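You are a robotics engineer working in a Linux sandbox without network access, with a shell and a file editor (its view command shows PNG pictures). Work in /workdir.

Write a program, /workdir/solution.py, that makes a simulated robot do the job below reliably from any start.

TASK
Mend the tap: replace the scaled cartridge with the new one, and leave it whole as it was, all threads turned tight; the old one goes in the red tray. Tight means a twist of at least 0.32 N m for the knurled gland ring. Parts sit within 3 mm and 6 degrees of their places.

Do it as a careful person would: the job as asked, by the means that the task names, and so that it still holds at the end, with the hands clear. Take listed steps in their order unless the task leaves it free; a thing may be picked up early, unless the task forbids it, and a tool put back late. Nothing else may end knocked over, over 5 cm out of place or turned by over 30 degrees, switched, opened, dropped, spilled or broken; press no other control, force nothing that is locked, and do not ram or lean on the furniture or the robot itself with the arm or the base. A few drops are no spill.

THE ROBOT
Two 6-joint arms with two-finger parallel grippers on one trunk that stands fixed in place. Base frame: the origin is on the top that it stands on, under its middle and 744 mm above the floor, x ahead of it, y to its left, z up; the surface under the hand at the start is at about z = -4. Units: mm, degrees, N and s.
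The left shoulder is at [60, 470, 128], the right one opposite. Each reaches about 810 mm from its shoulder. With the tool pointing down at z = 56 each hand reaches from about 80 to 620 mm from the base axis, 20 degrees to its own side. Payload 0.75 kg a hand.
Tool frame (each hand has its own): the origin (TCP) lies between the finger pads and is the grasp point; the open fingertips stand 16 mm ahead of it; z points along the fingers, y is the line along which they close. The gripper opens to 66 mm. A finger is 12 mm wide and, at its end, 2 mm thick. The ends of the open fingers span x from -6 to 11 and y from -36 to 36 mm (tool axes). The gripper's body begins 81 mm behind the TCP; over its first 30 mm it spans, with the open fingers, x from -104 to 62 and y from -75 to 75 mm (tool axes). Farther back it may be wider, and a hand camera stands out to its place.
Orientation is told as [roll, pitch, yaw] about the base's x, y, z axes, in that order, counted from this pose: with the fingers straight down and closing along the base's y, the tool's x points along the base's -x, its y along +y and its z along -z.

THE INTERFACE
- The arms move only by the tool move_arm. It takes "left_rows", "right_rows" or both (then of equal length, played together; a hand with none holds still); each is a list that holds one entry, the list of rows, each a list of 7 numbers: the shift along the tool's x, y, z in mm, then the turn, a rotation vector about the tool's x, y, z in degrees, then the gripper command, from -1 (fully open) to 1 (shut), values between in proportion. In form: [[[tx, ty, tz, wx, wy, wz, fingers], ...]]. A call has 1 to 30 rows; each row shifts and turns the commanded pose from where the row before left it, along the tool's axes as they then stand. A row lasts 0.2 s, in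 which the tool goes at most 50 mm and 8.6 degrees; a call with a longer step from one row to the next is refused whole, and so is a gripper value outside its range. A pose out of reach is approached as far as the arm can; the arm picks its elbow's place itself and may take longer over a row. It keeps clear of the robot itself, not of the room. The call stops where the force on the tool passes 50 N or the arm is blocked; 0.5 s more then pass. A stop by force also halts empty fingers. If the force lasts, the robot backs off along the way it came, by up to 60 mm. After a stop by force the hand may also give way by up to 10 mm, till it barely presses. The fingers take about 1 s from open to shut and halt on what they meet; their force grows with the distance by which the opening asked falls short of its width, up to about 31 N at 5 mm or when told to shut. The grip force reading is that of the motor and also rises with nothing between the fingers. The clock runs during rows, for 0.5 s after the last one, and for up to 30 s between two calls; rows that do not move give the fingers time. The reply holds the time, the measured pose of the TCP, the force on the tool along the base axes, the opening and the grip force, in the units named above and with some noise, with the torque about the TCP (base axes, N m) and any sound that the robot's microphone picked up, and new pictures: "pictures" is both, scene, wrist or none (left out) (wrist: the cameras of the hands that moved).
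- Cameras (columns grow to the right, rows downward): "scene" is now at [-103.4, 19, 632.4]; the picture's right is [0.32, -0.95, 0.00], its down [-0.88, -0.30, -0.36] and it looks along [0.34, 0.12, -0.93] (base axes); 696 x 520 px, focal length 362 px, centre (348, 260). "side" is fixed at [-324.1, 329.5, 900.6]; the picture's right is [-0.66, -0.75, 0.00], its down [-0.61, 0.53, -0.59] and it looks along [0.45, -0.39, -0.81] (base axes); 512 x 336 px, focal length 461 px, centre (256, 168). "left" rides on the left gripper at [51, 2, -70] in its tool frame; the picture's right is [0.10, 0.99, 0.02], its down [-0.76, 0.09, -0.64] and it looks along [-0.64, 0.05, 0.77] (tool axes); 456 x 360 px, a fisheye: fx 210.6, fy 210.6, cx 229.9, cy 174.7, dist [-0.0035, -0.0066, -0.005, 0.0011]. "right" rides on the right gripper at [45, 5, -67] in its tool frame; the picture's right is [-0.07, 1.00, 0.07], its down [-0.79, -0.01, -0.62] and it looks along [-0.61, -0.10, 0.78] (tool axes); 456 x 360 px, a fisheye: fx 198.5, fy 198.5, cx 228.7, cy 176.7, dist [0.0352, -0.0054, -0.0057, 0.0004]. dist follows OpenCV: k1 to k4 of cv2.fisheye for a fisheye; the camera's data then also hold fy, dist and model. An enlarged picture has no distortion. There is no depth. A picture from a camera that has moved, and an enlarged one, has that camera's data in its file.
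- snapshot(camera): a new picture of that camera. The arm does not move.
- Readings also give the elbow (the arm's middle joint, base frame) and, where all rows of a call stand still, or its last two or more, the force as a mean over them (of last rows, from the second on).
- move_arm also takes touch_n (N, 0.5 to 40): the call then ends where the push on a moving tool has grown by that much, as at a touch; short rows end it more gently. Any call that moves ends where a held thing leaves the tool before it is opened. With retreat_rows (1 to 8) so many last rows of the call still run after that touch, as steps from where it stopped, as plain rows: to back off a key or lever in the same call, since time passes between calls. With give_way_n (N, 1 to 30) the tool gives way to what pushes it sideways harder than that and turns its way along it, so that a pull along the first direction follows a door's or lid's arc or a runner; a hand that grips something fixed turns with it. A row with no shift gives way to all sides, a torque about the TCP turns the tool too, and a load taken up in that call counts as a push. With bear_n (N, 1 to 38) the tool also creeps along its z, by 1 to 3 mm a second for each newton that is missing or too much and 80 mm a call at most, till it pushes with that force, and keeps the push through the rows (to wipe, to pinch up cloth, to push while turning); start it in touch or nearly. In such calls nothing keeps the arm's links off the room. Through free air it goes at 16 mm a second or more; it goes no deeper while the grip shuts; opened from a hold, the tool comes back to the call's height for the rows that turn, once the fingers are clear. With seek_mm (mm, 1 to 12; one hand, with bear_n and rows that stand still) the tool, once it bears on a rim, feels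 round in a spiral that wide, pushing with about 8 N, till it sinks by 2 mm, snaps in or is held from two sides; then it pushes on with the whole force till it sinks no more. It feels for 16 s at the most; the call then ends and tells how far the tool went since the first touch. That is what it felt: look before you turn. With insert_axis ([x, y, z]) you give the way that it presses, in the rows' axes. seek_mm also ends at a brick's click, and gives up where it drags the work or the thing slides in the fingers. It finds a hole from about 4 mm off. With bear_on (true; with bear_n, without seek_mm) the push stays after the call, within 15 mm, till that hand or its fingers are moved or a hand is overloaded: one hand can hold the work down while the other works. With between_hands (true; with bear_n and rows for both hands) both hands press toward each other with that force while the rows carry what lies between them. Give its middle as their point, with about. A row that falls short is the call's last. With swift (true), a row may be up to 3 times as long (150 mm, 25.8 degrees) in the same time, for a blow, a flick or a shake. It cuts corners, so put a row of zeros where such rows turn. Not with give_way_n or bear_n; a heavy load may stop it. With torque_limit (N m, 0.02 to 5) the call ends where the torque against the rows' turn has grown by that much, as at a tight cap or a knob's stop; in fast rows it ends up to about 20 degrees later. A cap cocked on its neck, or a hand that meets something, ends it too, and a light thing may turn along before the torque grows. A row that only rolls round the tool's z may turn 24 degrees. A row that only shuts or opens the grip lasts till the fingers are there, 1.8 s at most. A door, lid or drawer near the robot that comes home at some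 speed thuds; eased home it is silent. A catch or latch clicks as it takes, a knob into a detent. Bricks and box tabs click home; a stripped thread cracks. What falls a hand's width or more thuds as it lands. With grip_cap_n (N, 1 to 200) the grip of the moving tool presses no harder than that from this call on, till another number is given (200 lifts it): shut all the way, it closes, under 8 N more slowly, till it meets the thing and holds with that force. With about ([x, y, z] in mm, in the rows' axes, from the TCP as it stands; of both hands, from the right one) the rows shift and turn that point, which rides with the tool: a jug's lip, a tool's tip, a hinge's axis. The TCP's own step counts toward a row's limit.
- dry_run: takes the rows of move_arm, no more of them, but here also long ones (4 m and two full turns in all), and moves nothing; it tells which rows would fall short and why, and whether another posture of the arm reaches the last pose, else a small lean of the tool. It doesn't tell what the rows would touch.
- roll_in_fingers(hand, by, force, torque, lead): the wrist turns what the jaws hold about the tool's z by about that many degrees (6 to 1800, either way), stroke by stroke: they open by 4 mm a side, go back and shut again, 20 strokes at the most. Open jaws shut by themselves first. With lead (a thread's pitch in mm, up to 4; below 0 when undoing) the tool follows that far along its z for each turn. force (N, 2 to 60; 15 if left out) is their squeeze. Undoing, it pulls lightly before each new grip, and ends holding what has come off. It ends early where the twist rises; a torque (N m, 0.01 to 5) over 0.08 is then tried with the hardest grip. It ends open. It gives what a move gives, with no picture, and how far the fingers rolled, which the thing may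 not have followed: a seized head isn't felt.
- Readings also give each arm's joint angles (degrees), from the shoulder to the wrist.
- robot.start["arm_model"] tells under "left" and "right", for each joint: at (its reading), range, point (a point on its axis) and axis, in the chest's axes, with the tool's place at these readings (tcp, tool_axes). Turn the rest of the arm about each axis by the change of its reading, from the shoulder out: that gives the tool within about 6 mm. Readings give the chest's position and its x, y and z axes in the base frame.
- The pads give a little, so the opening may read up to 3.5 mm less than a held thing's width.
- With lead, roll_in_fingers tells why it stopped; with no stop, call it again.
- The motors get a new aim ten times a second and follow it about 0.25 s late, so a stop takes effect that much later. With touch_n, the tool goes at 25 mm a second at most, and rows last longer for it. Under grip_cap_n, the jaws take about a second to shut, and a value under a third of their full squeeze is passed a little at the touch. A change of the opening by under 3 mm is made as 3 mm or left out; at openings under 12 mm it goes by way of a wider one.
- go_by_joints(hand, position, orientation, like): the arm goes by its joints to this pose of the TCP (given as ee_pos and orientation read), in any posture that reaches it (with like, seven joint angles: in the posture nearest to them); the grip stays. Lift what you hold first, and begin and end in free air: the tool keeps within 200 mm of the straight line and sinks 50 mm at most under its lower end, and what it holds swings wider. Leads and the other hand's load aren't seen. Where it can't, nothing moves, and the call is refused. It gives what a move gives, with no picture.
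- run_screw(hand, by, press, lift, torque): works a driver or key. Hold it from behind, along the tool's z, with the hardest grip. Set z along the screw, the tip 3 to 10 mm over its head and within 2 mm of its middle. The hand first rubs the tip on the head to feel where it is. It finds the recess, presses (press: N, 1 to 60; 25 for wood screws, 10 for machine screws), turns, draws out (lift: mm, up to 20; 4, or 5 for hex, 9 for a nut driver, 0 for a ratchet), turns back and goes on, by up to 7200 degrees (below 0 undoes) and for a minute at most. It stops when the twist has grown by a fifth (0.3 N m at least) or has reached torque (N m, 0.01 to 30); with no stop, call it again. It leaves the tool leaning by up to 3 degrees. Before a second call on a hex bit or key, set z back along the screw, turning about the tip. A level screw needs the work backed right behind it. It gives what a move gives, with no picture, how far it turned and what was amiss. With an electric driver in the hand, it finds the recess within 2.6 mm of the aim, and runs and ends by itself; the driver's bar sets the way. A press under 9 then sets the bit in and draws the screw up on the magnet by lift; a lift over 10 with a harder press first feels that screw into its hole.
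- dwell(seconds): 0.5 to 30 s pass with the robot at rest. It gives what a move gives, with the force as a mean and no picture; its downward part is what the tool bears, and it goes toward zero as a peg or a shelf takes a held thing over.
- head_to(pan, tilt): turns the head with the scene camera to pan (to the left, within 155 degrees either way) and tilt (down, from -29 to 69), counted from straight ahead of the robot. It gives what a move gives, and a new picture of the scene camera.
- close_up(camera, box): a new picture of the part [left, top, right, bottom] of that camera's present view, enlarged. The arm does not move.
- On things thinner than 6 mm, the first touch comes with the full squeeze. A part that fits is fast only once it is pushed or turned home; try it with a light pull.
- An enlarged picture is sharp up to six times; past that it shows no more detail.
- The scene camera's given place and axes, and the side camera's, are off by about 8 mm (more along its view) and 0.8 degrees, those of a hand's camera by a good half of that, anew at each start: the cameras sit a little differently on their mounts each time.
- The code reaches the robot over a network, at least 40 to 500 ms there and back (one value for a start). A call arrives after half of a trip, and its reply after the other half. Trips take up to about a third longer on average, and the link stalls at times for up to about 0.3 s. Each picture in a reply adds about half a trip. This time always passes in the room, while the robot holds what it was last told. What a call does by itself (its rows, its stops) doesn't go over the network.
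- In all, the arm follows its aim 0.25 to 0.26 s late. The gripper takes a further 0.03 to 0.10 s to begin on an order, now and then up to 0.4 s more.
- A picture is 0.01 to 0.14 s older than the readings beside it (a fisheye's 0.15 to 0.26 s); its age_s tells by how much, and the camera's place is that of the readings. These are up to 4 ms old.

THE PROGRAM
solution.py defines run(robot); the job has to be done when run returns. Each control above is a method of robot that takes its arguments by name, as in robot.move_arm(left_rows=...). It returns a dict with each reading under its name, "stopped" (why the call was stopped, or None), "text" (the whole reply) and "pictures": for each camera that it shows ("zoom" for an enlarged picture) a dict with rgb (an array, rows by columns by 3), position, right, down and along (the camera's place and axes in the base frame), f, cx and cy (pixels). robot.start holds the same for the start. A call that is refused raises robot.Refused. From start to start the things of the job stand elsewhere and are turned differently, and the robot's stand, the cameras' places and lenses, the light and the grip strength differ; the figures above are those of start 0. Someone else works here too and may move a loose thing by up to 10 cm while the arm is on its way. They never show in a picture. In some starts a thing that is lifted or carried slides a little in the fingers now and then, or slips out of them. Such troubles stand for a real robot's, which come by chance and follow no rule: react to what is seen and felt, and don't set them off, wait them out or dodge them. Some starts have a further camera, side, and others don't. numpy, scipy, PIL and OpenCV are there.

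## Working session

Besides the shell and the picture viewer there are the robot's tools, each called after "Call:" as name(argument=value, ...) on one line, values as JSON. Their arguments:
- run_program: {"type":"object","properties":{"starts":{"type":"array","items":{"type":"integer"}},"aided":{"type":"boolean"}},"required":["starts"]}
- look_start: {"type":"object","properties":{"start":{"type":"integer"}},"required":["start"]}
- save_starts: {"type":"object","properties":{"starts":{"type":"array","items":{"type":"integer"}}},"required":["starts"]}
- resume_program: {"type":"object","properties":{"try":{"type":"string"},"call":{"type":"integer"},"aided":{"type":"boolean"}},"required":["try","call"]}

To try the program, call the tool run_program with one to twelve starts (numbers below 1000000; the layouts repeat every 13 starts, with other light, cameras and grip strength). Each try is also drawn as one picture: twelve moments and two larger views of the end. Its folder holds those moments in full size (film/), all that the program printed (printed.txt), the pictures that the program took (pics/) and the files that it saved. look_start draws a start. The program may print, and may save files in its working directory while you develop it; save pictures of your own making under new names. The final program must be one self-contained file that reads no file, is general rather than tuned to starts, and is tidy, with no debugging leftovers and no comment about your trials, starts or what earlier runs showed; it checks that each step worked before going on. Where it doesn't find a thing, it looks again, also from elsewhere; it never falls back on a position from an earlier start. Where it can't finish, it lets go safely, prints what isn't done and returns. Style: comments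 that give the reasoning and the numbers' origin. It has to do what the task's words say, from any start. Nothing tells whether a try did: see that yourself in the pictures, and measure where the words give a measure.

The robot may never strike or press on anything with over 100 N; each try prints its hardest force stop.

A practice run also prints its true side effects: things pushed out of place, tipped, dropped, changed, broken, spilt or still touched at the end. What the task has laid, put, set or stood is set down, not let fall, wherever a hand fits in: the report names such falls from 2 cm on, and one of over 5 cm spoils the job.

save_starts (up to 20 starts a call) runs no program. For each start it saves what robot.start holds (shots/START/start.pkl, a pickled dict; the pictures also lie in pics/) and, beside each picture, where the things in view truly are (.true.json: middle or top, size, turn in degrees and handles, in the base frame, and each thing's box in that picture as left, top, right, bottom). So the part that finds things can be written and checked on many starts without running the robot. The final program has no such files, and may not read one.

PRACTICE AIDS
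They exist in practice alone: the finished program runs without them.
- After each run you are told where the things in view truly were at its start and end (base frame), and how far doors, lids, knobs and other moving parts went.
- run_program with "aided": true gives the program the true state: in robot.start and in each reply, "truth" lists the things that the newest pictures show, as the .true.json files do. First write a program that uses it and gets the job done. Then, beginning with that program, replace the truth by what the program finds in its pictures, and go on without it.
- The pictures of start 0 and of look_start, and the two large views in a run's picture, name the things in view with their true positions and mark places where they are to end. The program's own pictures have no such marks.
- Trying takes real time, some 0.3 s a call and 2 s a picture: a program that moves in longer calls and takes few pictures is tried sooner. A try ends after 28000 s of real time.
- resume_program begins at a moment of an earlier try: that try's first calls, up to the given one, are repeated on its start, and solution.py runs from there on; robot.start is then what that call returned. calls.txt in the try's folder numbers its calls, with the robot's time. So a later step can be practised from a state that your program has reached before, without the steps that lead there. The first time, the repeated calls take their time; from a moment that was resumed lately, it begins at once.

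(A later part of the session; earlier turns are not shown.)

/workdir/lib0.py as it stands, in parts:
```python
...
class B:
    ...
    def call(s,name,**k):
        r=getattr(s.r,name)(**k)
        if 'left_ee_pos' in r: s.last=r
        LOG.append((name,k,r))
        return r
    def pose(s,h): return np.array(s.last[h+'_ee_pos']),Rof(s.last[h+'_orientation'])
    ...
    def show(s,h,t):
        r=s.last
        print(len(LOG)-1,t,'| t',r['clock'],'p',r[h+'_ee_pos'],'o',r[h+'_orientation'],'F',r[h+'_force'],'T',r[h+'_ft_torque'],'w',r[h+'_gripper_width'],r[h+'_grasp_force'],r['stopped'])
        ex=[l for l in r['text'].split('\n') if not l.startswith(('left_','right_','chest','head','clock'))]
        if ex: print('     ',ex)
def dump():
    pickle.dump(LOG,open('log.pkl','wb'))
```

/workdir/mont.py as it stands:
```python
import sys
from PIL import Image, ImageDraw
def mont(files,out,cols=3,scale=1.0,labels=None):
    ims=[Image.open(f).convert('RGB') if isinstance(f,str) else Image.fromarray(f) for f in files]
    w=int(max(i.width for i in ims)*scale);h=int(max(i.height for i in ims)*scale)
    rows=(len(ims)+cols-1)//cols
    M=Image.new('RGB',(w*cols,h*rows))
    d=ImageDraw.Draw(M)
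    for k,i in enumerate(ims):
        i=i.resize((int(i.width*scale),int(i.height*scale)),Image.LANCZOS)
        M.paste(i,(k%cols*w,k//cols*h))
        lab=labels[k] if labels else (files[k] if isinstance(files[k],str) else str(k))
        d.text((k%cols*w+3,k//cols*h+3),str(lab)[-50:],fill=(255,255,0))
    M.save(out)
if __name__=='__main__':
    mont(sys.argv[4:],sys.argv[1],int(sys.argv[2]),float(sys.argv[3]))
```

View /workdir/tmp/a.png

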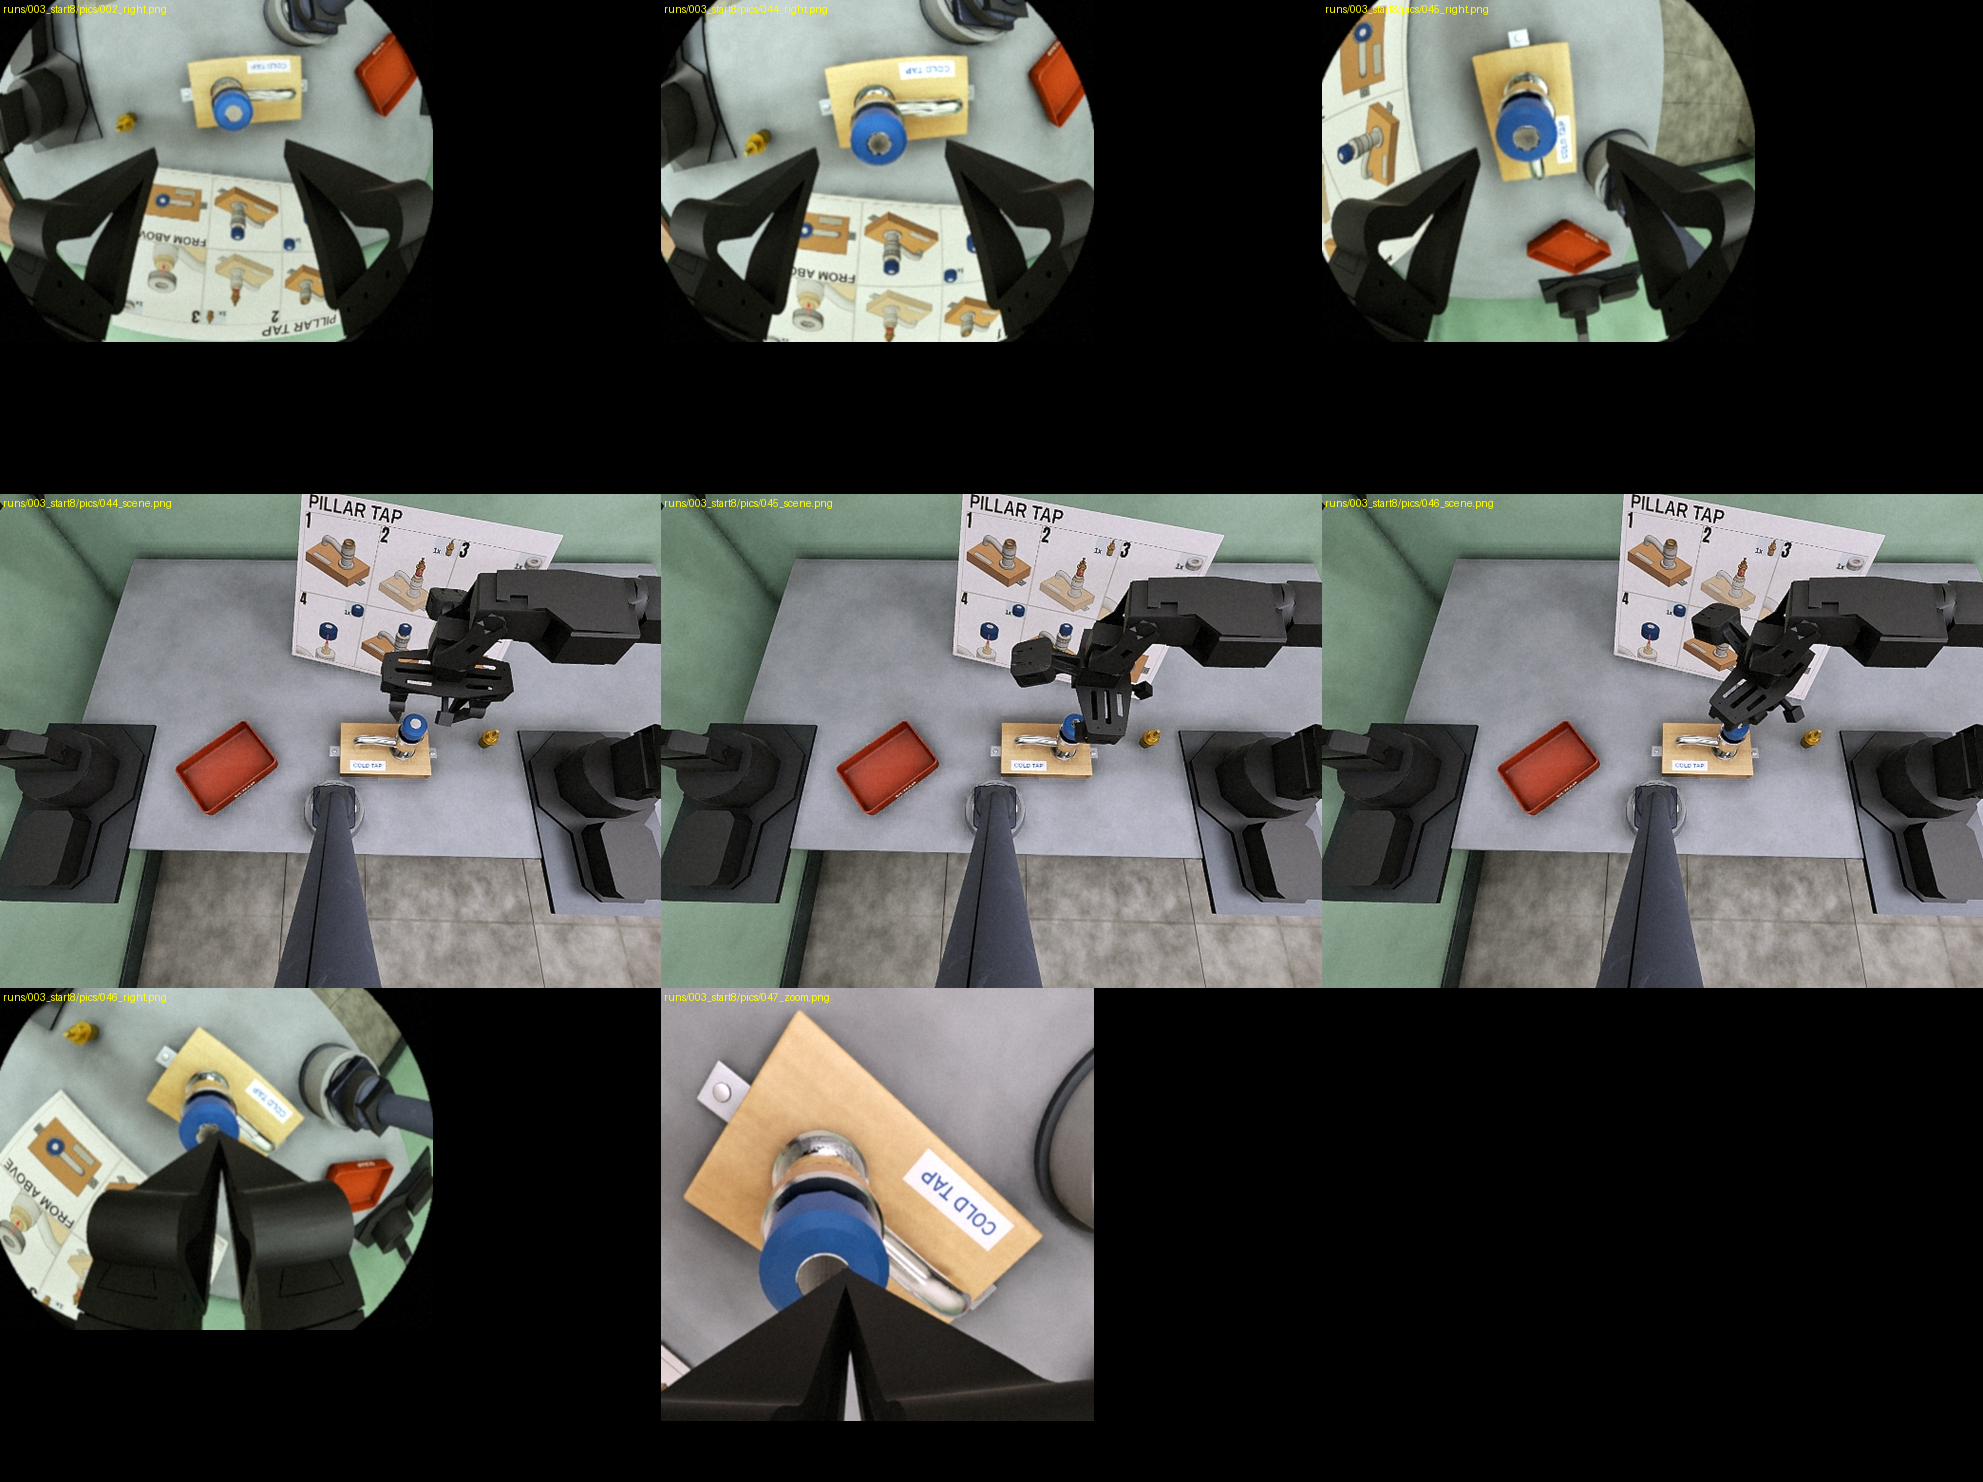

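```bash
cd /workdir; cat > kin.py <<'E'
import numpy as np
from scipy.spatial.transform import Rotation as Rot
R0=np.diag([-1.,1,-1])
def Rof(o): return Rot.from_euler('xyz',o,degrees=True).as_matrix()@R0
def rot(v):
    import cv2
    return cv2.Rodrigues(np.asarray(v,float))[0]
def logr(R): return Rot.from_matrix(R).as_rotvec()
IDX=[0,1,3,4,5,6]
class Kin:
    def __init__(s,start,h):
        m=start['arm_model'][h]; c=np.array(start['chest position'])
        s.at=np.radians(np.array(m['at'])[IDX]); s.pt=np.array(m['point'])[IDX]+c
        a=np.array(m['axis'])[IDX]; s.ax=a/np.linalg.norm(a,axis=1)[:,None]
        s.tcp=np.array(m['tcp'])+c; s.R=Rot.from_matrix(np.array(m['tool_axes']).T).as_matrix()
    def fk(s,q,full=False):
        R=np.eye(3);t=np.zeros(3);P=[];A=[]
        for i in range(6):
            P.append(R@s.pt[i]+t);A.append(R@s.ax[i])
            r=rot(s.ax[i]*(q[i]-s.at[i])); t=t+R@(s.pt[i]-r@s.pt[i]); R=R@r
        p=R@s.tcp+t;P=np.array(P);A=np.array(A)
        J=np.vstack([np.cross(A,p-P).T,A.T])
        if full: return p,R@s.R,J,P,A
        return p,R@s.R,J
    def ik(s,p,R,q):
        q=np.array(q,float)
        for i in range(30):
            a,B,J=s.fk(q); e=np.r_[p-a,logr(R@B.T)]
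            d=np.linalg.solve(J,e); q+=d*min(1,0.3/(abs(d).max()+1e-12))
            if abs(d).max()<1e-7: break
        return q
E
cat > a1.py <<'E'
from kin import *
import pickle,sys
np.set_printoptions(precision=2,suppress=True,linewidth=200)
L=pickle.load(open(sys.argv[1]+'/log.pkl','rb'));h='right'
K=Kin(L[0][2],h)
pc=np.array(L[0][2][h+'_ee_pos']);Rc=Rof(L[0][2][h+'_orientation'])
D=[];T=[]
for n,k,r in L:
    if h+'_ee_pos' not in r: continue
    if n=='move_arm':
        for row in k[h+'_rows'][0]:
            pc=pc+Rc@row[:3];Rc=Rc@rot(np.radians(row[3:6]))
    q=np.radians(np.array(r[h+'_joint angles'])[IDX])
    p,R,J=K.fk(q)
    qm=K.ik(np.array(r[h+'_ee_pos']),Rof(r[h+'_orientation']),q)
    qc=K.ik(pc,Rc,q)
    tau=-J.T@np.r_[np.array(r[h+'_force'])/1000,r[h+'_ft_torque']]
    print(p-r[h+'_ee_pos'],np.degrees(qm),np.degrees(qc-qm),tau)
    D.append(qc-qm);T.append(tau)
D=np.array(D);T=np.array(T)
for j in range(6): 
    c=np.polyfit(D[:,j],T[:,j],1);print(j,c,np.std(np.polyval(c,D[:,j])-T[:,j]))
E
python3 a1.py runs/003_start8
```

```text
[-0.02 -0.32 -0.05] [ 20.64 -12.66  89.75  -0.17 103.33  20.55] [0. 0. 0. 0. 0. 0.] [ 0.11 -0.08  0.08  0.13  0.11 -0.02]
[ 0.37 -0.08  0.07] [ 50.7  -22.69  95.41  -0.31 107.55  50.56] [-0.18 -0.8   0.04  0.35  0.51 -0.08] [0.15 0.   3.5  0.12 2.47 0.07]
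[-0.13 -0.22 -0.21] [80.84 -3.34 91.39 -0.52 92.26 80.67] [-0.2   0.55 -1.17  0.72 -0.07 -0.08] [ 0.46 -0.71 -3.95  0.18 -2.72  0.04]
[ 0.41 -0.27  0.64] [80.97 -3.26 91.38 -0.6  92.09 80.81] [-0.34  0.47 -1.16  0.8   0.11 -0.22] [ 0.22 -1.04 -4.45  0.07 -2.86  0.05]
[ 0.41 -0.27  0.64] [80.97 -3.26 91.38 -0.6  92.09 80.81] [-0.34  0.47 -1.16  0.8   0.11 -0.22] [ 0.25 -0.94 -4.3   0.08 -2.83  0.04]
[ 0.41 -0.27  0.64] [80.97 -3.26 91.38 -0.6  92.09 80.81] [-0.34  0.47 -1.16  0.8   0.11 -0.22] [ 0.32 -0.98 -4.34  0.11 -2.79  0.04]
[ 0.44 -0.58  0.24] [80.99 -3.17 91.31 -0.6  92.06 80.82] [-0.52  0.41 -1.13  0.81  0.14 -0.39] [ 0.15 -1.   -4.13 -0.02 -2.66  0.  ]
[ 0.26 -0.41 -0.39] [80.94 -2.99 90.92 -0.58 92.18 80.78] [-0.64  0.26 -0.77  0.79  0.02 -0.51] [-0.18 -0.73 -4.04 -0.23 -2.49 -0.05]
[-0.02 -0.21 -0.19] [80.8  -2.92 90.99 -0.6  92.13 80.64] [-0.66  0.23 -0.88  0.81  0.07 -0.53] [-0.39 -1.05 -4.46 -0.31 -2.75 -0.02]
[ 0.17  0.04 -0.04] [80.62 -2.91 90.81 -0.58 92.21 80.45] [-0.64  0.25 -0.72  0.79  0.   -0.51] [-0.48 -1.05 -4.35 -0.37 -2.48 -0.  ]
[ 0.19 -0.17 -0.04] [80.54 -2.78 90.76 -0.6  92.21 80.37] [-0.72  0.14 -0.72  0.81  0.   -0.6 ] [-0.03 -0.5  -3.77 -0.13 -2.48 -0.02]
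[-0.37  0.08 -0.1 ] [80.33 -2.7  90.58 -0.58 92.22 80.16] [-0.68  0.1  -0.57  0.8  -0.   -0.55] [-0.35 -0.81 -4.37 -0.33 -2.53 -0.03]
[-0.37  0.08 -0.1 ] [80.33 -2.7  90.58 -0.58 92.22 80.16] [-0.52  0.07 -0.54  0.79 -0.   -0.39] [ 0.12 -1.27 -4.08 -0.05 -1.95 -0.02]
[-0.37 -0.12 -0.2 ] [80.43 -2.67 90.52 -0.58 92.24 80.27] [-0.46  0.   -0.44  0.79 -0.03 -0.33] [ 0.28 -0.02 -1.75  0.12 -1.43  0.07]
[-0.06 -0.12  0.1 ] [80.58 -2.68 90.59 -0.58 92.18 80.42] [-0.44 -0.02 -0.48  0.79  0.02 -0.32] [ 0.48 -0.79 -3.14  0.19 -1.61  0.03]
[ 0.05 -0.12 -0.3 ] [80.7  -2.68 90.52 -0.58 92.26 80.53] [-0.4  -0.05 -0.36  0.79 -0.06 -0.27] [ 0.47 -0.75 -3.31  0.19 -1.73  0.04]
[-0.05 -0.02  0.  ] [80.78 -2.69 90.59 -0.58 92.2  80.62] [-0.32 -0.07 -0.41  0.79 -0.   -0.19] [ 0.7  -0.73 -3.2   0.35 -1.71  0.06]
[-0.14 -0.02  0.1 ] [80.87 -2.69 90.61 -0.58 92.18 80.7 ] [-0.24 -0.1  -0.39  0.79  0.01 -0.11] [ 0.25 -0.07 -1.42  0.09 -0.9   0.02]
[-0.03 -0.12 -0.2 ] [80.99 -2.67 90.53 -0.58 92.25 80.82] [-0.33  0.07 -0.53  0.79 -0.02 -0.2 ] [ 0.51 -0.74 -3.19  0.26 -1.72  0.06]
[-0.08 -0.09  0.32] [80.97 -2.68 90.54 -0.57 92.15 80.8 ] [-0.29  0.26 -0.76  0.77  0.11 -0.16] [ 0.27 -1.05 -4.33  0.04 -2.25  0.02]
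[-0.19 -0.35 -0.24] [80.96 -2.39 90.24 -0.57 92.15 80.79] [-0.25  0.16 -0.68  0.77  0.14 -0.12] [ 0.38 -1.39 -4.83  0.13 -2.51  0.06]
[-0.14 -0.03  0.28] [80.96 -2.39 90.24 -0.57 92.15 80.79] [-0.22  0.35 -0.9   0.77  0.17 -0.09] [-0.21 -1.02 -4.37 -0.22 -2.44  0.06]
[-0.04  0.16 -0.04] [80.96 -2.12 89.82 -0.55 92.21 80.79] [-0.2   0.28 -0.7   0.76  0.14 -0.07] [ 0.35 -0.89 -4.22  0.08 -2.21  0.03]
[-0.06 -0.02  0.07] [81.06 -1.99 89.7  -0.55 92.2  80.9 ] [-0.28  0.33 -0.81  0.76  0.19 -0.14] [ 0.33 -1.   -4.53  0.08 -2.4   0.05]
[-0.06 -0.02  0.07] [81.06 -1.99 89.7  -0.55 92.2  80.9 ] [-0.3   0.14 -0.58  0.76  0.16 -0.17] [ 0.38 -1.05 -4.42  0.17 -2.29  0.04]
[-0.06 -0.02  0.07] [81.06 -1.99 89.7  -0.55 92.2  80.9 ] [-0.33 -0.05 -0.36  0.76  0.13 -0.2 ] [ 0.28 -0.21 -1.9   0.05 -1.16  0.03]
[-0.06 -0.02  0.07] [81.06 -1.99 89.7  -0.55 92.2  80.9 ] [-0.35 -0.24 -0.14  0.76  0.09 -0.22] [-0.12 -0.22 -1.14 -0.13 -0.37  0.04]
[-0.06 -0.02  0.07] [81.06 -1.99 89.7  -0.55 92.2  80.9 ] [-0.38 -0.43  0.08  0.76  0.06 -0.25] [0.17 0.84 1.7  0.03 0.63 0.02]
[ 0.04 -0.07 -0.18] [81.09 -2.05 89.92 -0.57 92.13 80.92] [-0.43 -0.55  0.08  0.77  0.1  -0.3 ] [0.88 1.05 3.08 0.44 1.4  0.02]
[-0.01 -0.2  -0.3 ] [81.09 -2.02 89.97 -0.58 92.16 80.93] [-0.46 -0.77  0.25  0.79  0.04 -0.33] [ 0.01  0.71  2.97 -0.07  1.56  0.01]
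[-0.01 -0.2  -0.3 ] [81.09 -2.02 89.97 -0.58 92.16 80.93] [-0.47 -0.76  0.05  0.79  0.23 -0.34] [-0.26  0.75  2.78 -0.17  1.6   0.02]
[-0.01 -0.2  -0.3 ] [81.09 -2.02 89.97 -0.58 92.16 80.93] [-0.47 -0.75 -0.15  0.79  0.42 -0.34] [-0.04  0.2   1.18 -0.08  1.1  -0.01]
[-0.02 -0.39 -0.19] [81.12 -1.99 89.95 -0.61 92.34 80.95] [-0.49 -0.78 -0.34  0.82  0.43 -0.36] [-0.21 -0.51 -0.81 -0.21  0.14  0.01]
[ 0.12 -0.12 -0.18] [81.11 -1.97 89.93 -0.58 92.75 80.94] [-0.49 -0.79 -0.52  0.78  0.21 -0.36] [-0.19 -1.32 -1.84 -0.19 -0.07  0.03]
[ 0.12 -0.02 -0.18] [81.11 -1.99 89.95 -0.58 92.75 80.94] [-0.48 -0.78 -0.34  0.78  0.03 -0.35] [ 0.42 -1.21 -1.43  0.14 -0.16  0.01]
[ 0.12 -0.02 -0.18] [81.11 -1.99 89.95 -0.58 92.75 80.94] [-0.48 -0.78 -0.14  0.78 -0.17 -0.35] [-0.13 -0.56 -0.08 -0.11  0.15  0.01]
[ 0.02 -0.12 -0.18] [81.09 -1.97 89.93 -0.58 92.75 80.93] [-0.47 -0.81  0.08  0.78 -0.36 -0.34] [-0.03  0.15  1.51 -0.08  0.57 -0.  ]
[ 0.08 -0.06 -0.21] [81.09 -1.98 90.04 -0.56 92.56 80.93] [-0.46 -0.8   0.17  0.77 -0.36 -0.34] [-0.02  0.6   3.09 -0.07  1.38 -0.03]
[-0.12  0.21  0.59] [ 80.37  -1.73 101.93  -0.29  78.73  80.27] [-0.43  0.14  0.39  1.13 -0.44 -0.44] [-0.53  1.44  1.86 -0.21  0.03  0.  ]
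[ 0.23  0.02 -0.23] [ 80.23  -0.84 102.7    0.21  78.11  -9.46] [-0.36  0.1  -0.07  0.91  0.13 -0.76] [-0.09  1.56  2.39 -0.02  0.36 -0.04]
[ 0.18  0.06 -0.23] [ 80.2   -0.83 102.69   0.25  78.14  34.3 ] [-0.3   0.06 -0.53  0.68  0.66  0.16] [-0.25  0.14 -1.48 -0.09 -0.78  0.05]
0 [54.25  0.49] 0.28583092379015507
1 [-41.09  -0.47] 0.6987971266864136
2 [333.74   0.83] 1.250730085525644
3 [-15.72   0.21] 0.17498764512659717
4 [27.34 -1.08] 1.5328455611274139
5 [7.   0.05] 0.023091942136178947
```

```bash
cd /workdir; cat > e2.py <<'E'
def run(robot):
    b=B(robot);h='right'
    T={t['name']:t for t in robot.start['truth']}
    k=np.array(T['blue tap knob']['centre'])
    pc,Rc=b.pose(h)
    def go(p,o,g,step=30,hold=0,**kw):
        nonlocal pc,Rc
        rows=b.rows(pc,Rc,np.array(p,float),Rof(o),g,step)+[[0,0,0,0,0,0,float(g)]]*hold
        pc,Rc=np.array(p,float),Rof(o)
        r=b.call('move_arm',right_rows=[rows],**kw); b.show(h,f'{np.round(p,1)} {o}')
        return r
    def look():
        pic=b.call('snapshot',camera=h)['pictures'][h]
        pts=np.array([[k[0]+a,k[1]+c,20] for a in(-65,65) for c in (-60,130)])-pic['position']
        v=pts@np.array([pic['right'],pic['down'],pic['along']]).T
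        rr=np.hypot(v[:,0],v[:,1]);th=np.arctan2(rr,v[:,2])
        uv=v[:,:2]/rr[:,None]*th[:,None]*pic['f']+[pic['cx'],pic['cy']]
        lo=np.maximum(uv.min(0),0);hi=np.minimum(uv.max(0),[456,360])
        b.call('close_up',camera=h,box=[int(x) for x in (*lo,*hi)])
    try:
        b.call('close_up',camera='scene',box=[340,215,470,310])
        go([200,-300,320],[0,0,0],-1)
        go([k[0],k[1],240],[0,0,0],-1)
        for d,o in [([0,0,240],[0,0,0]),([0,0,180],[0,0,0]),([0,0,180],[0,0,45]),([0,0,180],[0,0,90]),([0,0,180],[0,0,135]),([0,0,180],[0,0,90]),([0,0,180],[0,0,0]),([0,0,180],[0,0,-60]),
                    ([0,0,240],[0,0,0]),([40,-20,200],[0,0,0]),([40,20,200],[0,0,0]),([40,60,200],[0,0,0]),([40,120,200],[0,0,0]),([40,60,200],[0,0,0]),([40,20,200],[0,0,0]),
                    ([20,20,200],[0,0,0]),([40,20,200],[0,0,0]),([60,20,200],[0,0,0]),([40,20,200],[0,0,0]),
                    ([20,20,200],[20,0,0]),([20,20,200],[-20,0,0]),([20,20,200],[0,-15,0]),([20,20,220],[0,15,0]),([0,-80,200],[0,0,60]),([0,-90,100],[0,0,90]),([0,-150,140],[0,0,90]),([-80,-150,140],[0,0,70])]:
            go([k[0]+d[0],k[1]+d[1],d[2]],o,-1,hold=3); look()
        # fingers against the table
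        go([20,-250,100],[0,0,70],-1,hold=2)
        for g in (-1,-0.3,0.4,1):
            go(pc,[0,0,70],g,hold=3,pictures='wrist')
            b.call('close_up',camera=h,box=[130,90,330,250])
        go([20,-250,25],[0,0,70],1,hold=2)
        for z in range(21,-16,-3):
            go([20,-250,z],[0,0,70],1,hold=2)
        for z in range(-12,25,6):
            go([20,-250,z],[0,0,70],1,hold=2)
    finally: dump()
E
cat lib0.py e2.py > solution.py
```

```text
(no output)
```

Call:
run_program(starts=[8,21], aided=true)

```text
start 8: the program ran to its end; ended at 126 s after 114 calls; force stops 2, the hardest at 60 N; side effects: none; picture: runs/005_start8/film.png
truly, at the start (base frame, mm): new cartridge middle [141.0, -292.0, 24.0], turned -99.0 degrees; knurled gland ring middle [119.0, -126.0, 89.0], turned 15.0 degrees; blue tap knob middle [119.0, -126.0, 119.0], turned -90.0 degrees; scaled cartridge middle [119.0, -126.0, 91.0], turned -90.0 degrees; red tray top [80.0, 201.0, -3.0], turned -50.0 degrees; leaflet middle [379.0, -125.0, 123.0], turned -105.0 degrees
truly, at the end (base frame, mm): new cartridge middle [141.0, -292.0, 24.0], turned -99.0 degrees; knurled gland ring middle [119.0, -126.0, 89.0], turned 15.0 degrees; blue tap knob middle [119.0, -126.0, 119.0], turned -90.0 degrees; red tray top [80.0, 201.0, -3.0], turned -50.0 degrees; leaflet middle [379.0, -125.0, 123.0], turned -105.0 degrees
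 w 0.2 0.3 stopped in row 3 (right hand): the force on the tool passed its limit at 55 N (the readings are from after the stop); the commanded pose is now the measured one
      ["right joints allow a turn about the tool's z of: [140.0, -200.0]", 'stops so far: 2, the hardest at 60 N', 'stopped in row 3 (right hand): the force on the tool passed its limit at 55 N (the readings are from after the stop); the commanded pose is now the measured one']
107 [  20 -250  -15] [0, 0, 70] | t 116.5 p [22.7, -247.0, 7.1] o [-0.6, -0.6, 70.0] F [0.5, -5.8, 16.2] T [-0.62, -0.09, 0.05] w 0.2 0.7 None
      ["right joints allow a turn about the tool's z of: [140.0, -200.0]", 'stops so far: 2, the hardest at 60 N']
108 [  20 -250  -12] [0, 0, 70] | t 117.8 p [22.7, -247.0, 7.0] o [-0.6, -0.6, 70.0] F [-0.1, -3.3, 6.5] T [0.28, 0.15, -0.09] w 0.2 1.0 None
      ["right joints allow a turn about the tool's z of: [140.0, -200.0]", 'stops so far: 2, the hardest at 60 N']
109 [  20 -250   -6] [0, 0, 70] | t 119.2 p [23.4, -251.1, 7.8] o [-1.2, 0.3, 69.9] F [-1.9, 1.9, -10.9] T [0.42, 0.05, 0.01] w 0.0 0.2 None
      ["right joints allow a turn about the tool's z of: [140.0, -200.0]", 'stops so far: 2, the hardest at 60 N']
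110 [  20 -250    0] [0, 0, 70] | t 120.7 p [23.5, -251.2, 13.7] o [-1.2, 0.4, 69.9] F [1.3, 0.2, -11.0] T [0.46, 0.1, 0.02] w 0.0 0.1 None
      ["right joints allow a turn about the tool's z of: [140.0, -200.0]", 'stops so far: 2, the hardest at 60 N']
111 [  20 -250    6] [0, 0, 70] | t 122.0 p [23.5, -251.4, 19.9] o [-1.2, 0.4, 69.9] F [1.9, 0.3, -11.1] T [0.45, 0.05, 0.02] w 0.0 0.0 None
      ["right joints allow a turn about the tool's z of: [140.0, -200.0]", 'stops so far: 2, the hardest at 60 N']
112 [  20 -250   12] [0, 0, 70] | t 123.4 p [23.4, -250.9, 26.3] o [-1.2, 0.3, 69.9] F [1.3, 2.7, -9.7] T [0.38, 0.04, 0.01] w 0.0 0.0 None
      ["right joints allow a turn about the tool's z of: [140.0, -200.0]", 'stops so far: 2, the hardest at 60 N']
113 [  20 -250   18] [0, 0, 70] | t 124.8 p [23.6, -251.2, 31.4] o [-1.3, 0.4, 69.9] F [0.9, 1.8, -10.9] T [0.46, -0.02, 0.06] w 0.0 0.0 None
      ["right joints allow a turn about the tool's z of: [140.0, -200.0]", 'stops so far: 2, the hardest at 60 N']
114 [  20 -250   24] [0, 0, 70] | t 126.2 p [22.8, -251.1, 37.8] o [-1.3, 0.3, 70.0] F [1.0, 1.3, -11.1] T [0.43, 0.04, 0.1] w 0.0 0.1 None
      ["right joints allow a turn about the tool's z of: [140.0, -200.0]", 'stops so far: 2, the hardest at 60 N']

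start 21: the program ran to its end; ended at 112 s after 114 calls; force stops 2, the hardest at 65 N; side effects: none; picture: runs/005_start21/film.png
truly, at the start (base frame, mm): new cartridge middle [141.0, -292.0, 24.0], turned -99.0 degrees; knurled gland ring middle [119.0, -126.0, 89.0], turned 15.0 degrees; blue tap knob middle [119.0, -126.0, 119.0], turned -90.0 degrees; scaled cartridge middle [119.0, -126.0, 91.0], turned -90.0 degrees; red tray top [80.0, 201.0, -3.0], turned -50.0 degrees; leaflet middle [379.0, -125.0, 123.0], turned -105.0 degrees
truly, at the end (base frame, mm): new cartridge middle [141.0, -292.0, 24.0], turned -99.0 degrees; knurled gland ring middle [119.0, -126.0, 89.0], turned 15.0 degrees; blue tap knob middle [119.0, -126.0, 119.0], turned -90.0 degrees; red tray top [80.0, 201.0, -3.0], turned -50.0 degrees; leaflet middle [379.0, -125.0, 123.0], turned -105.0 degrees
w 0.9 2.7 None
      ["right joints allow a turn about the tool's z of: [140.0, -200.0]", 'stops so far: 1, the hardest at 65 N']
107 [  20 -250  -15] [0, 0, 70] | t 102.6 p [21.1, -247.6, 7.0] o [-0.5, -0.7, 70.1] F [2.4, -4.6, 6.6] T [0.28, 0.15, -0.04] w 0.2 0.6 stopped in row 2 (right hand): the force on the tool passed its limit at 62 N (the readings are from after the stop); the commanded pose is now the measured one
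      ["right joints allow a turn about the tool's z of: [140.0, -200.0]", 'stops so far: 2, the hardest at 65 N', 'stopped in row 2 (right hand): the force on the tool passed its limit at 62 N (the readings are from after the stop); the commanded pose is now the measured one']
108 [  20 -250  -12] [0, 0, 70] | t 103.8 p [21.3, -249.1, 7.0] o [-0.7, -0.2, 70.1] F [2.6, -1.6, -6.4] T [0.42, 0.09, 0.04] w 0.0 0.0 None
      ["right joints allow a turn about the tool's z of: [140.0, -200.0]", 'stops so far: 2, the hardest at 65 N']
109 [  20 -250   -6] [0, 0, 70] | t 105.1 p [21.5, -251.3, 10.8] o [-1.1, 0.4, 70.1] F [1.1, -0.4, -11.0] T [0.41, 0.06, 0.04] w 0.0 0.1 None
      ["right joints allow a turn about the tool's z of: [140.0, -200.0]", 'stops so far: 2, the hardest at 65 N']
110 [  20 -250    0] [0, 0, 70] | t 106.4 p [21.7, -251.6, 16.4] o [-1.1, 0.4, 70.1] F [1.9, 0.6, -11.2] T [0.41, 0.08, 0.02] w 0.0 0.1 None
      ["right joints allow a turn about the tool's z of: [140.0, -200.0]", 'stops so far: 2, the hardest at 65 N']
111 [  20 -250    6] [0, 0, 70] | t 107.7 p [21.6, -251.8, 23.0] o [-1.2, 0.3, 70.1] F [1.4, -0.4, -11.1] T [0.44, 0.07, 0.06] w 0.0 0.1 None
      ["right joints allow a turn about the tool's z of: [140.0, -200.0]", 'stops so far: 2, the hardest at 65 N']
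112 [  20 -250   12] [0, 0, 70] | t 109.0 p [21.5, -251.2, 28.0] o [-1.2, 0.4, 70.1] F [0.0, 0.3, -10.8] T [0.43, 0.07, 0.07] w 0.0 0.0 None
      ["right joints allow a turn about the tool's z of: [140.0, -200.0]", 'stops so far: 2, the hardest at 65 N']
113 [  20 -250   18] [0, 0, 70] | t 110.3 p [21.6, -251.6, 34.3] o [-1.2, 0.3, 70.1] F [0.1, 0.6, -10.9] T [0.46, 0.04, 0.03] w 0.0 0.1 None
      ["right joints allow a turn about the tool's z of: [140.0, -200.0]", 'stops so far: 2, the hardest at 65 N']
114 [  20 -250   24] [0, 0, 70] | t 111.5 p [21.6, -251.4, 40.4] o [-1.2, 0.3, 70.0] F [0.1, 1.4, -11.4] T [0.44, 0.03, 0.04] w 0.0 0.0 None
      ["right joints allow a turn about the tool's z of: [140.0, -200.0]", 'stops so far: 2, the hardest at 65 N']
```

```bash
cd /workdir; grep -v "joints allow" runs/005_start8/printed.txt | tail -22 | head -15| cut -c1-150; P=runs/005_start8/pics; ls $P/*zoom.png | wc -l;  python3 mont.py tmp/a.png 6 0.62 $(ls $P/*zoom.png | tail -n +2 | awk 'NR<=5||NR==8||NR==13||NR>=20' | head -18)
```

```text
92 [  20. -250.  100.] [0, 0, 70] | t 96.5 p [22.9, -251.0, 99.5] o [-0.8, -0.3, 69.9] F [1.6, -1.9, 3.3] T [-0.09, -0.01, 0.03] w 0.0 24.1 None
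94 [  20 -250   25] [0, 0, 70] | t 98.8 p [22.4, -249.7, 26.5] o [-0.7, -0.3, 70.0] F [0.2, 0.6, 7.8] T [-0.49, -0.05, -0.01] w 0.0 24.0 None
95 [  20 -250   21] [0, 0, 70] | t 100.2 p [22.5, -249.2, 23.2] o [-0.7, -0.4, 70.0] F [-0.4, 1.0, 8.5] T [-0.44, -0.02, -0.01] w 0.0 23.9 None
96 [  20 -250   18] [0, 0, 70] | t 101.5 p [22.7, -249.3, 19.8] o [-0.7, -0.3, 70.0] F [-1.7, 0.8, 7.1] T [-0.44, -0.02, -0.07] w 0.0 24.3 None
97 [  20 -250   15] [0, 0, 70] | t 102.9 p [22.6, -249.1, 16.3] o [-0.7, -0.3, 70.0] F [-2.1, 1.8, 7.9] T [-0.44, 0.0, -0.08] w 0.0 24.0 None
98 [  20 -250   12] [0, 0, 70] | t 104.3 p [22.8, -248.7, 13.8] o [-0.7, -0.4, 70.0] F [-2.0, 1.6, 7.5] T [-0.44, -0.03, -0.09] w 0.0 24.2 None
99 [  20 -250    9] [0, 0, 70] | t 105.7 p [23.0, -248.9, 10.3] o [-0.7, -0.3, 70.0] F [-1.9, 1.3, 8.0] T [-0.45, 0.0, -0.09] w 0.0 24.0 None
100 [  20 -250    6] [0, 0, 70] | t 107.1 p [23.4, -248.0, 7.2] o [-0.7, -0.3, 69.9] F [-1.7, 1.1, 7.6] T [-0.47, -0.05, -0.08] w 0.0 24.4 None
101 [  20 -250    3] [0, 0, 70] | t 108.4 p [23.4, -248.0, 7.1] o [-0.7, -0.4, 69.9] F [-0.3, -2.3, 21.1] T [-0.61, -0.06, 0.06] w 0.0 23.9 None
102 [  20 -250    0] [0, 0, 70] | t 109.8 p [23.4, -248.0, 7.1] o [-0.7, -0.4, 69.9] F [1.2, -6.3, 41.3] T [-0.89, 0.01, 0.03] w 0.0 24.2 None
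103 [  20 -250   -3] [0, 0, 70] | t 111.0 p [22.7, -246.9, 7.2] o [-0.5, -0.6, 69.9] F [-0.7, -2.7, -0.9] T [0.41, 0.13, -0.06] w 0.0 0.0 stopped in r
104 [  20 -250   -6] [0, 0, 70] | t 112.4 p [22.9, -247.1, 7.1] o [-0.6, -0.6, 69.9] F [0.7, -5.1, 12.3] T [-0.48, -0.08, 0.1] w 0.0 0.1 None
105 [  20 -250   -9] [0, 0, 70] | t 113.8 p [22.6, -247.0, 7.0] o [-0.5, -0.6, 69.9] F [-0.1, -3.7, 31.7] T [-0.86, -0.05, 0.1] w 0.6 2.5 None
106 [  20 -250  -12] [0, 0, 70] | t 115.1 p [22.7, -247.0, 7.0] o [-0.6, -0.6, 70.0] F [0.8, -3.8, 6.8] T [0.27, 0.16, -0.09] w 0.2 0.3 stopped in row
107 [  20 -250  -15] [0, 0, 70] | t 116.5 p [22.7, -247.0, 7.1] o [-0.6, -0.6, 70.0] F [0.5, -5.8, 16.2] T [-0.62, -0.09, 0.05] w 0.2 0.7 None
32
```

View /workdir/tmp/a.png

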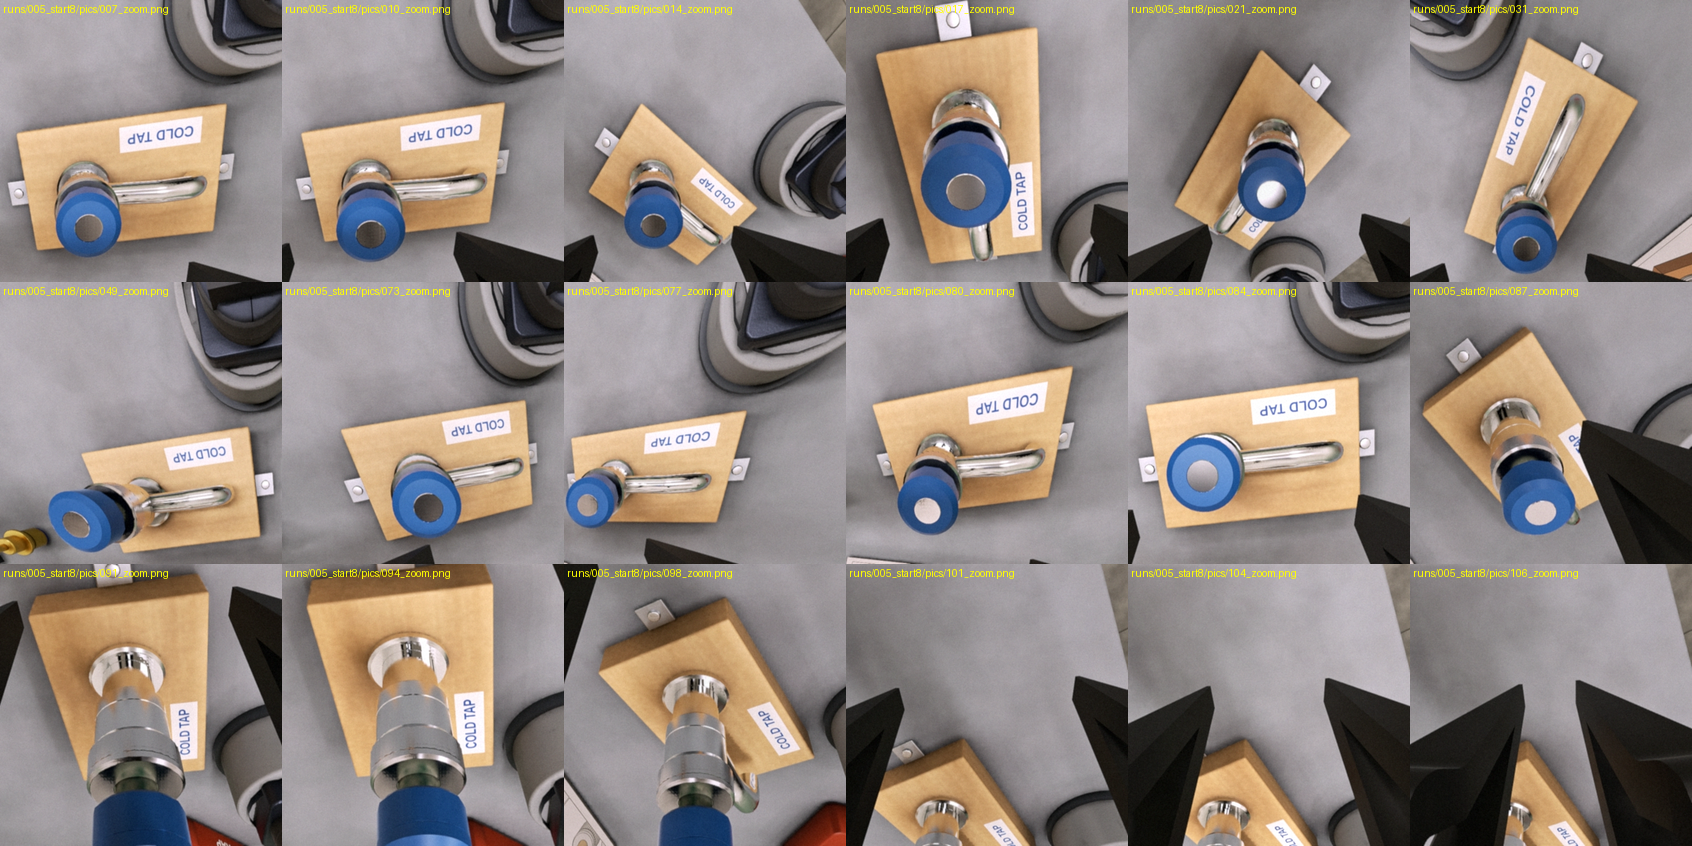

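```bash
cd /workdir; python3 -c "
import pickle,cv2,numpy as np
from mont import mont
out=[]
for s in (8,21):
    L=pickle.load(open(f'runs/005_start{s}/log.pkl','rb'))
    Z=[r['pictures']['zoom'] for n,k,r in L if n=='close_up']
    out+=[Z[2]['rgb'],Z[-4]['rgb'],Z[-2]['rgb'],Z[-1]['rgb']]
    for n,k,r in L:
        if n=='close_up' and s==8: z=r['pictures']['zoom'];p=L[0][2]['pictures'][k['camera']];print(k['box'],z['rgb'].shape,z['f'],z['cx'],z['cy'])
    print({a:b for a,b in L[0][2]['pictures']['right'].items() if a!='rgb'})
mont(out,'tmp/a.png',4,1.05)
" | tail -14
```

```text
[90, 14, 273, 150] (456, 456, 3) 380.2 340.6 459.0
[212, 16, 392, 141] (456, 456, 3) 308.5 14.6 455.9
[137, 0, 343, 95] (456, 456, 3) 324.1 173.0 491.4
[166, 59, 318, 164] (456, 456, 3) 559.7 157.5 418.6
[198, 78, 345, 229] (456, 456, 3) 553.3 66.8 297.8
[158, 151, 320, 280] (456, 456, 3) 533.9 170.6 108.0
[180, 187, 300, 281] (456, 456, 3) 737.4 150.2 2.8
[156, 189, 293, 289] (456, 456, 3) 636.6 213.7 16.1
[130, 90, 330, 250] (456, 456, 3) 437.5 202.7 239.8
[130, 90, 330, 250] (456, 456, 3) 437.5 202.7 239.8
[130, 90, 330, 250] (456, 456, 3) 437.5 202.7 239.8
[130, 90, 330, 250] (456, 456, 3) 437.5 202.7 239.8
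{'position': array([ 274.8, -369.1,  366.1]), 'right': array([ 0.0838,  0.9957, -0.0417]), 'down': array([ 0.8358, -0.0474,  0.5471]), 'along': array([ 0.5427, -0.0806, -0.836 ]), 'f': 219.1, 'cx': 220.6, 'cy': 174.7, 'fy': 219.2, 'dist': array([ 0.0071, -0.0175, -0.0065,  0.    ]), 'model': 'fisheye', 'age_s': 0.152}
{'position': array([ 222.9, -403.1,  389.1]), 'right': array([ 0.0861,  0.9956, -0.0385]), 'down': array([ 0.8508, -0.0533,  0.5228]), 'along': array([ 0.5184, -0.0778, -0.8516]), 'f': 203.2, 'cx': 231.5, 'cy': 182.5, 'fy': 203.2, 'dist': array([ 0.0197, -0.0121, -0.002 ,  0.0013]), 'model': 'fisheye', 'age_s': 0.182}
```

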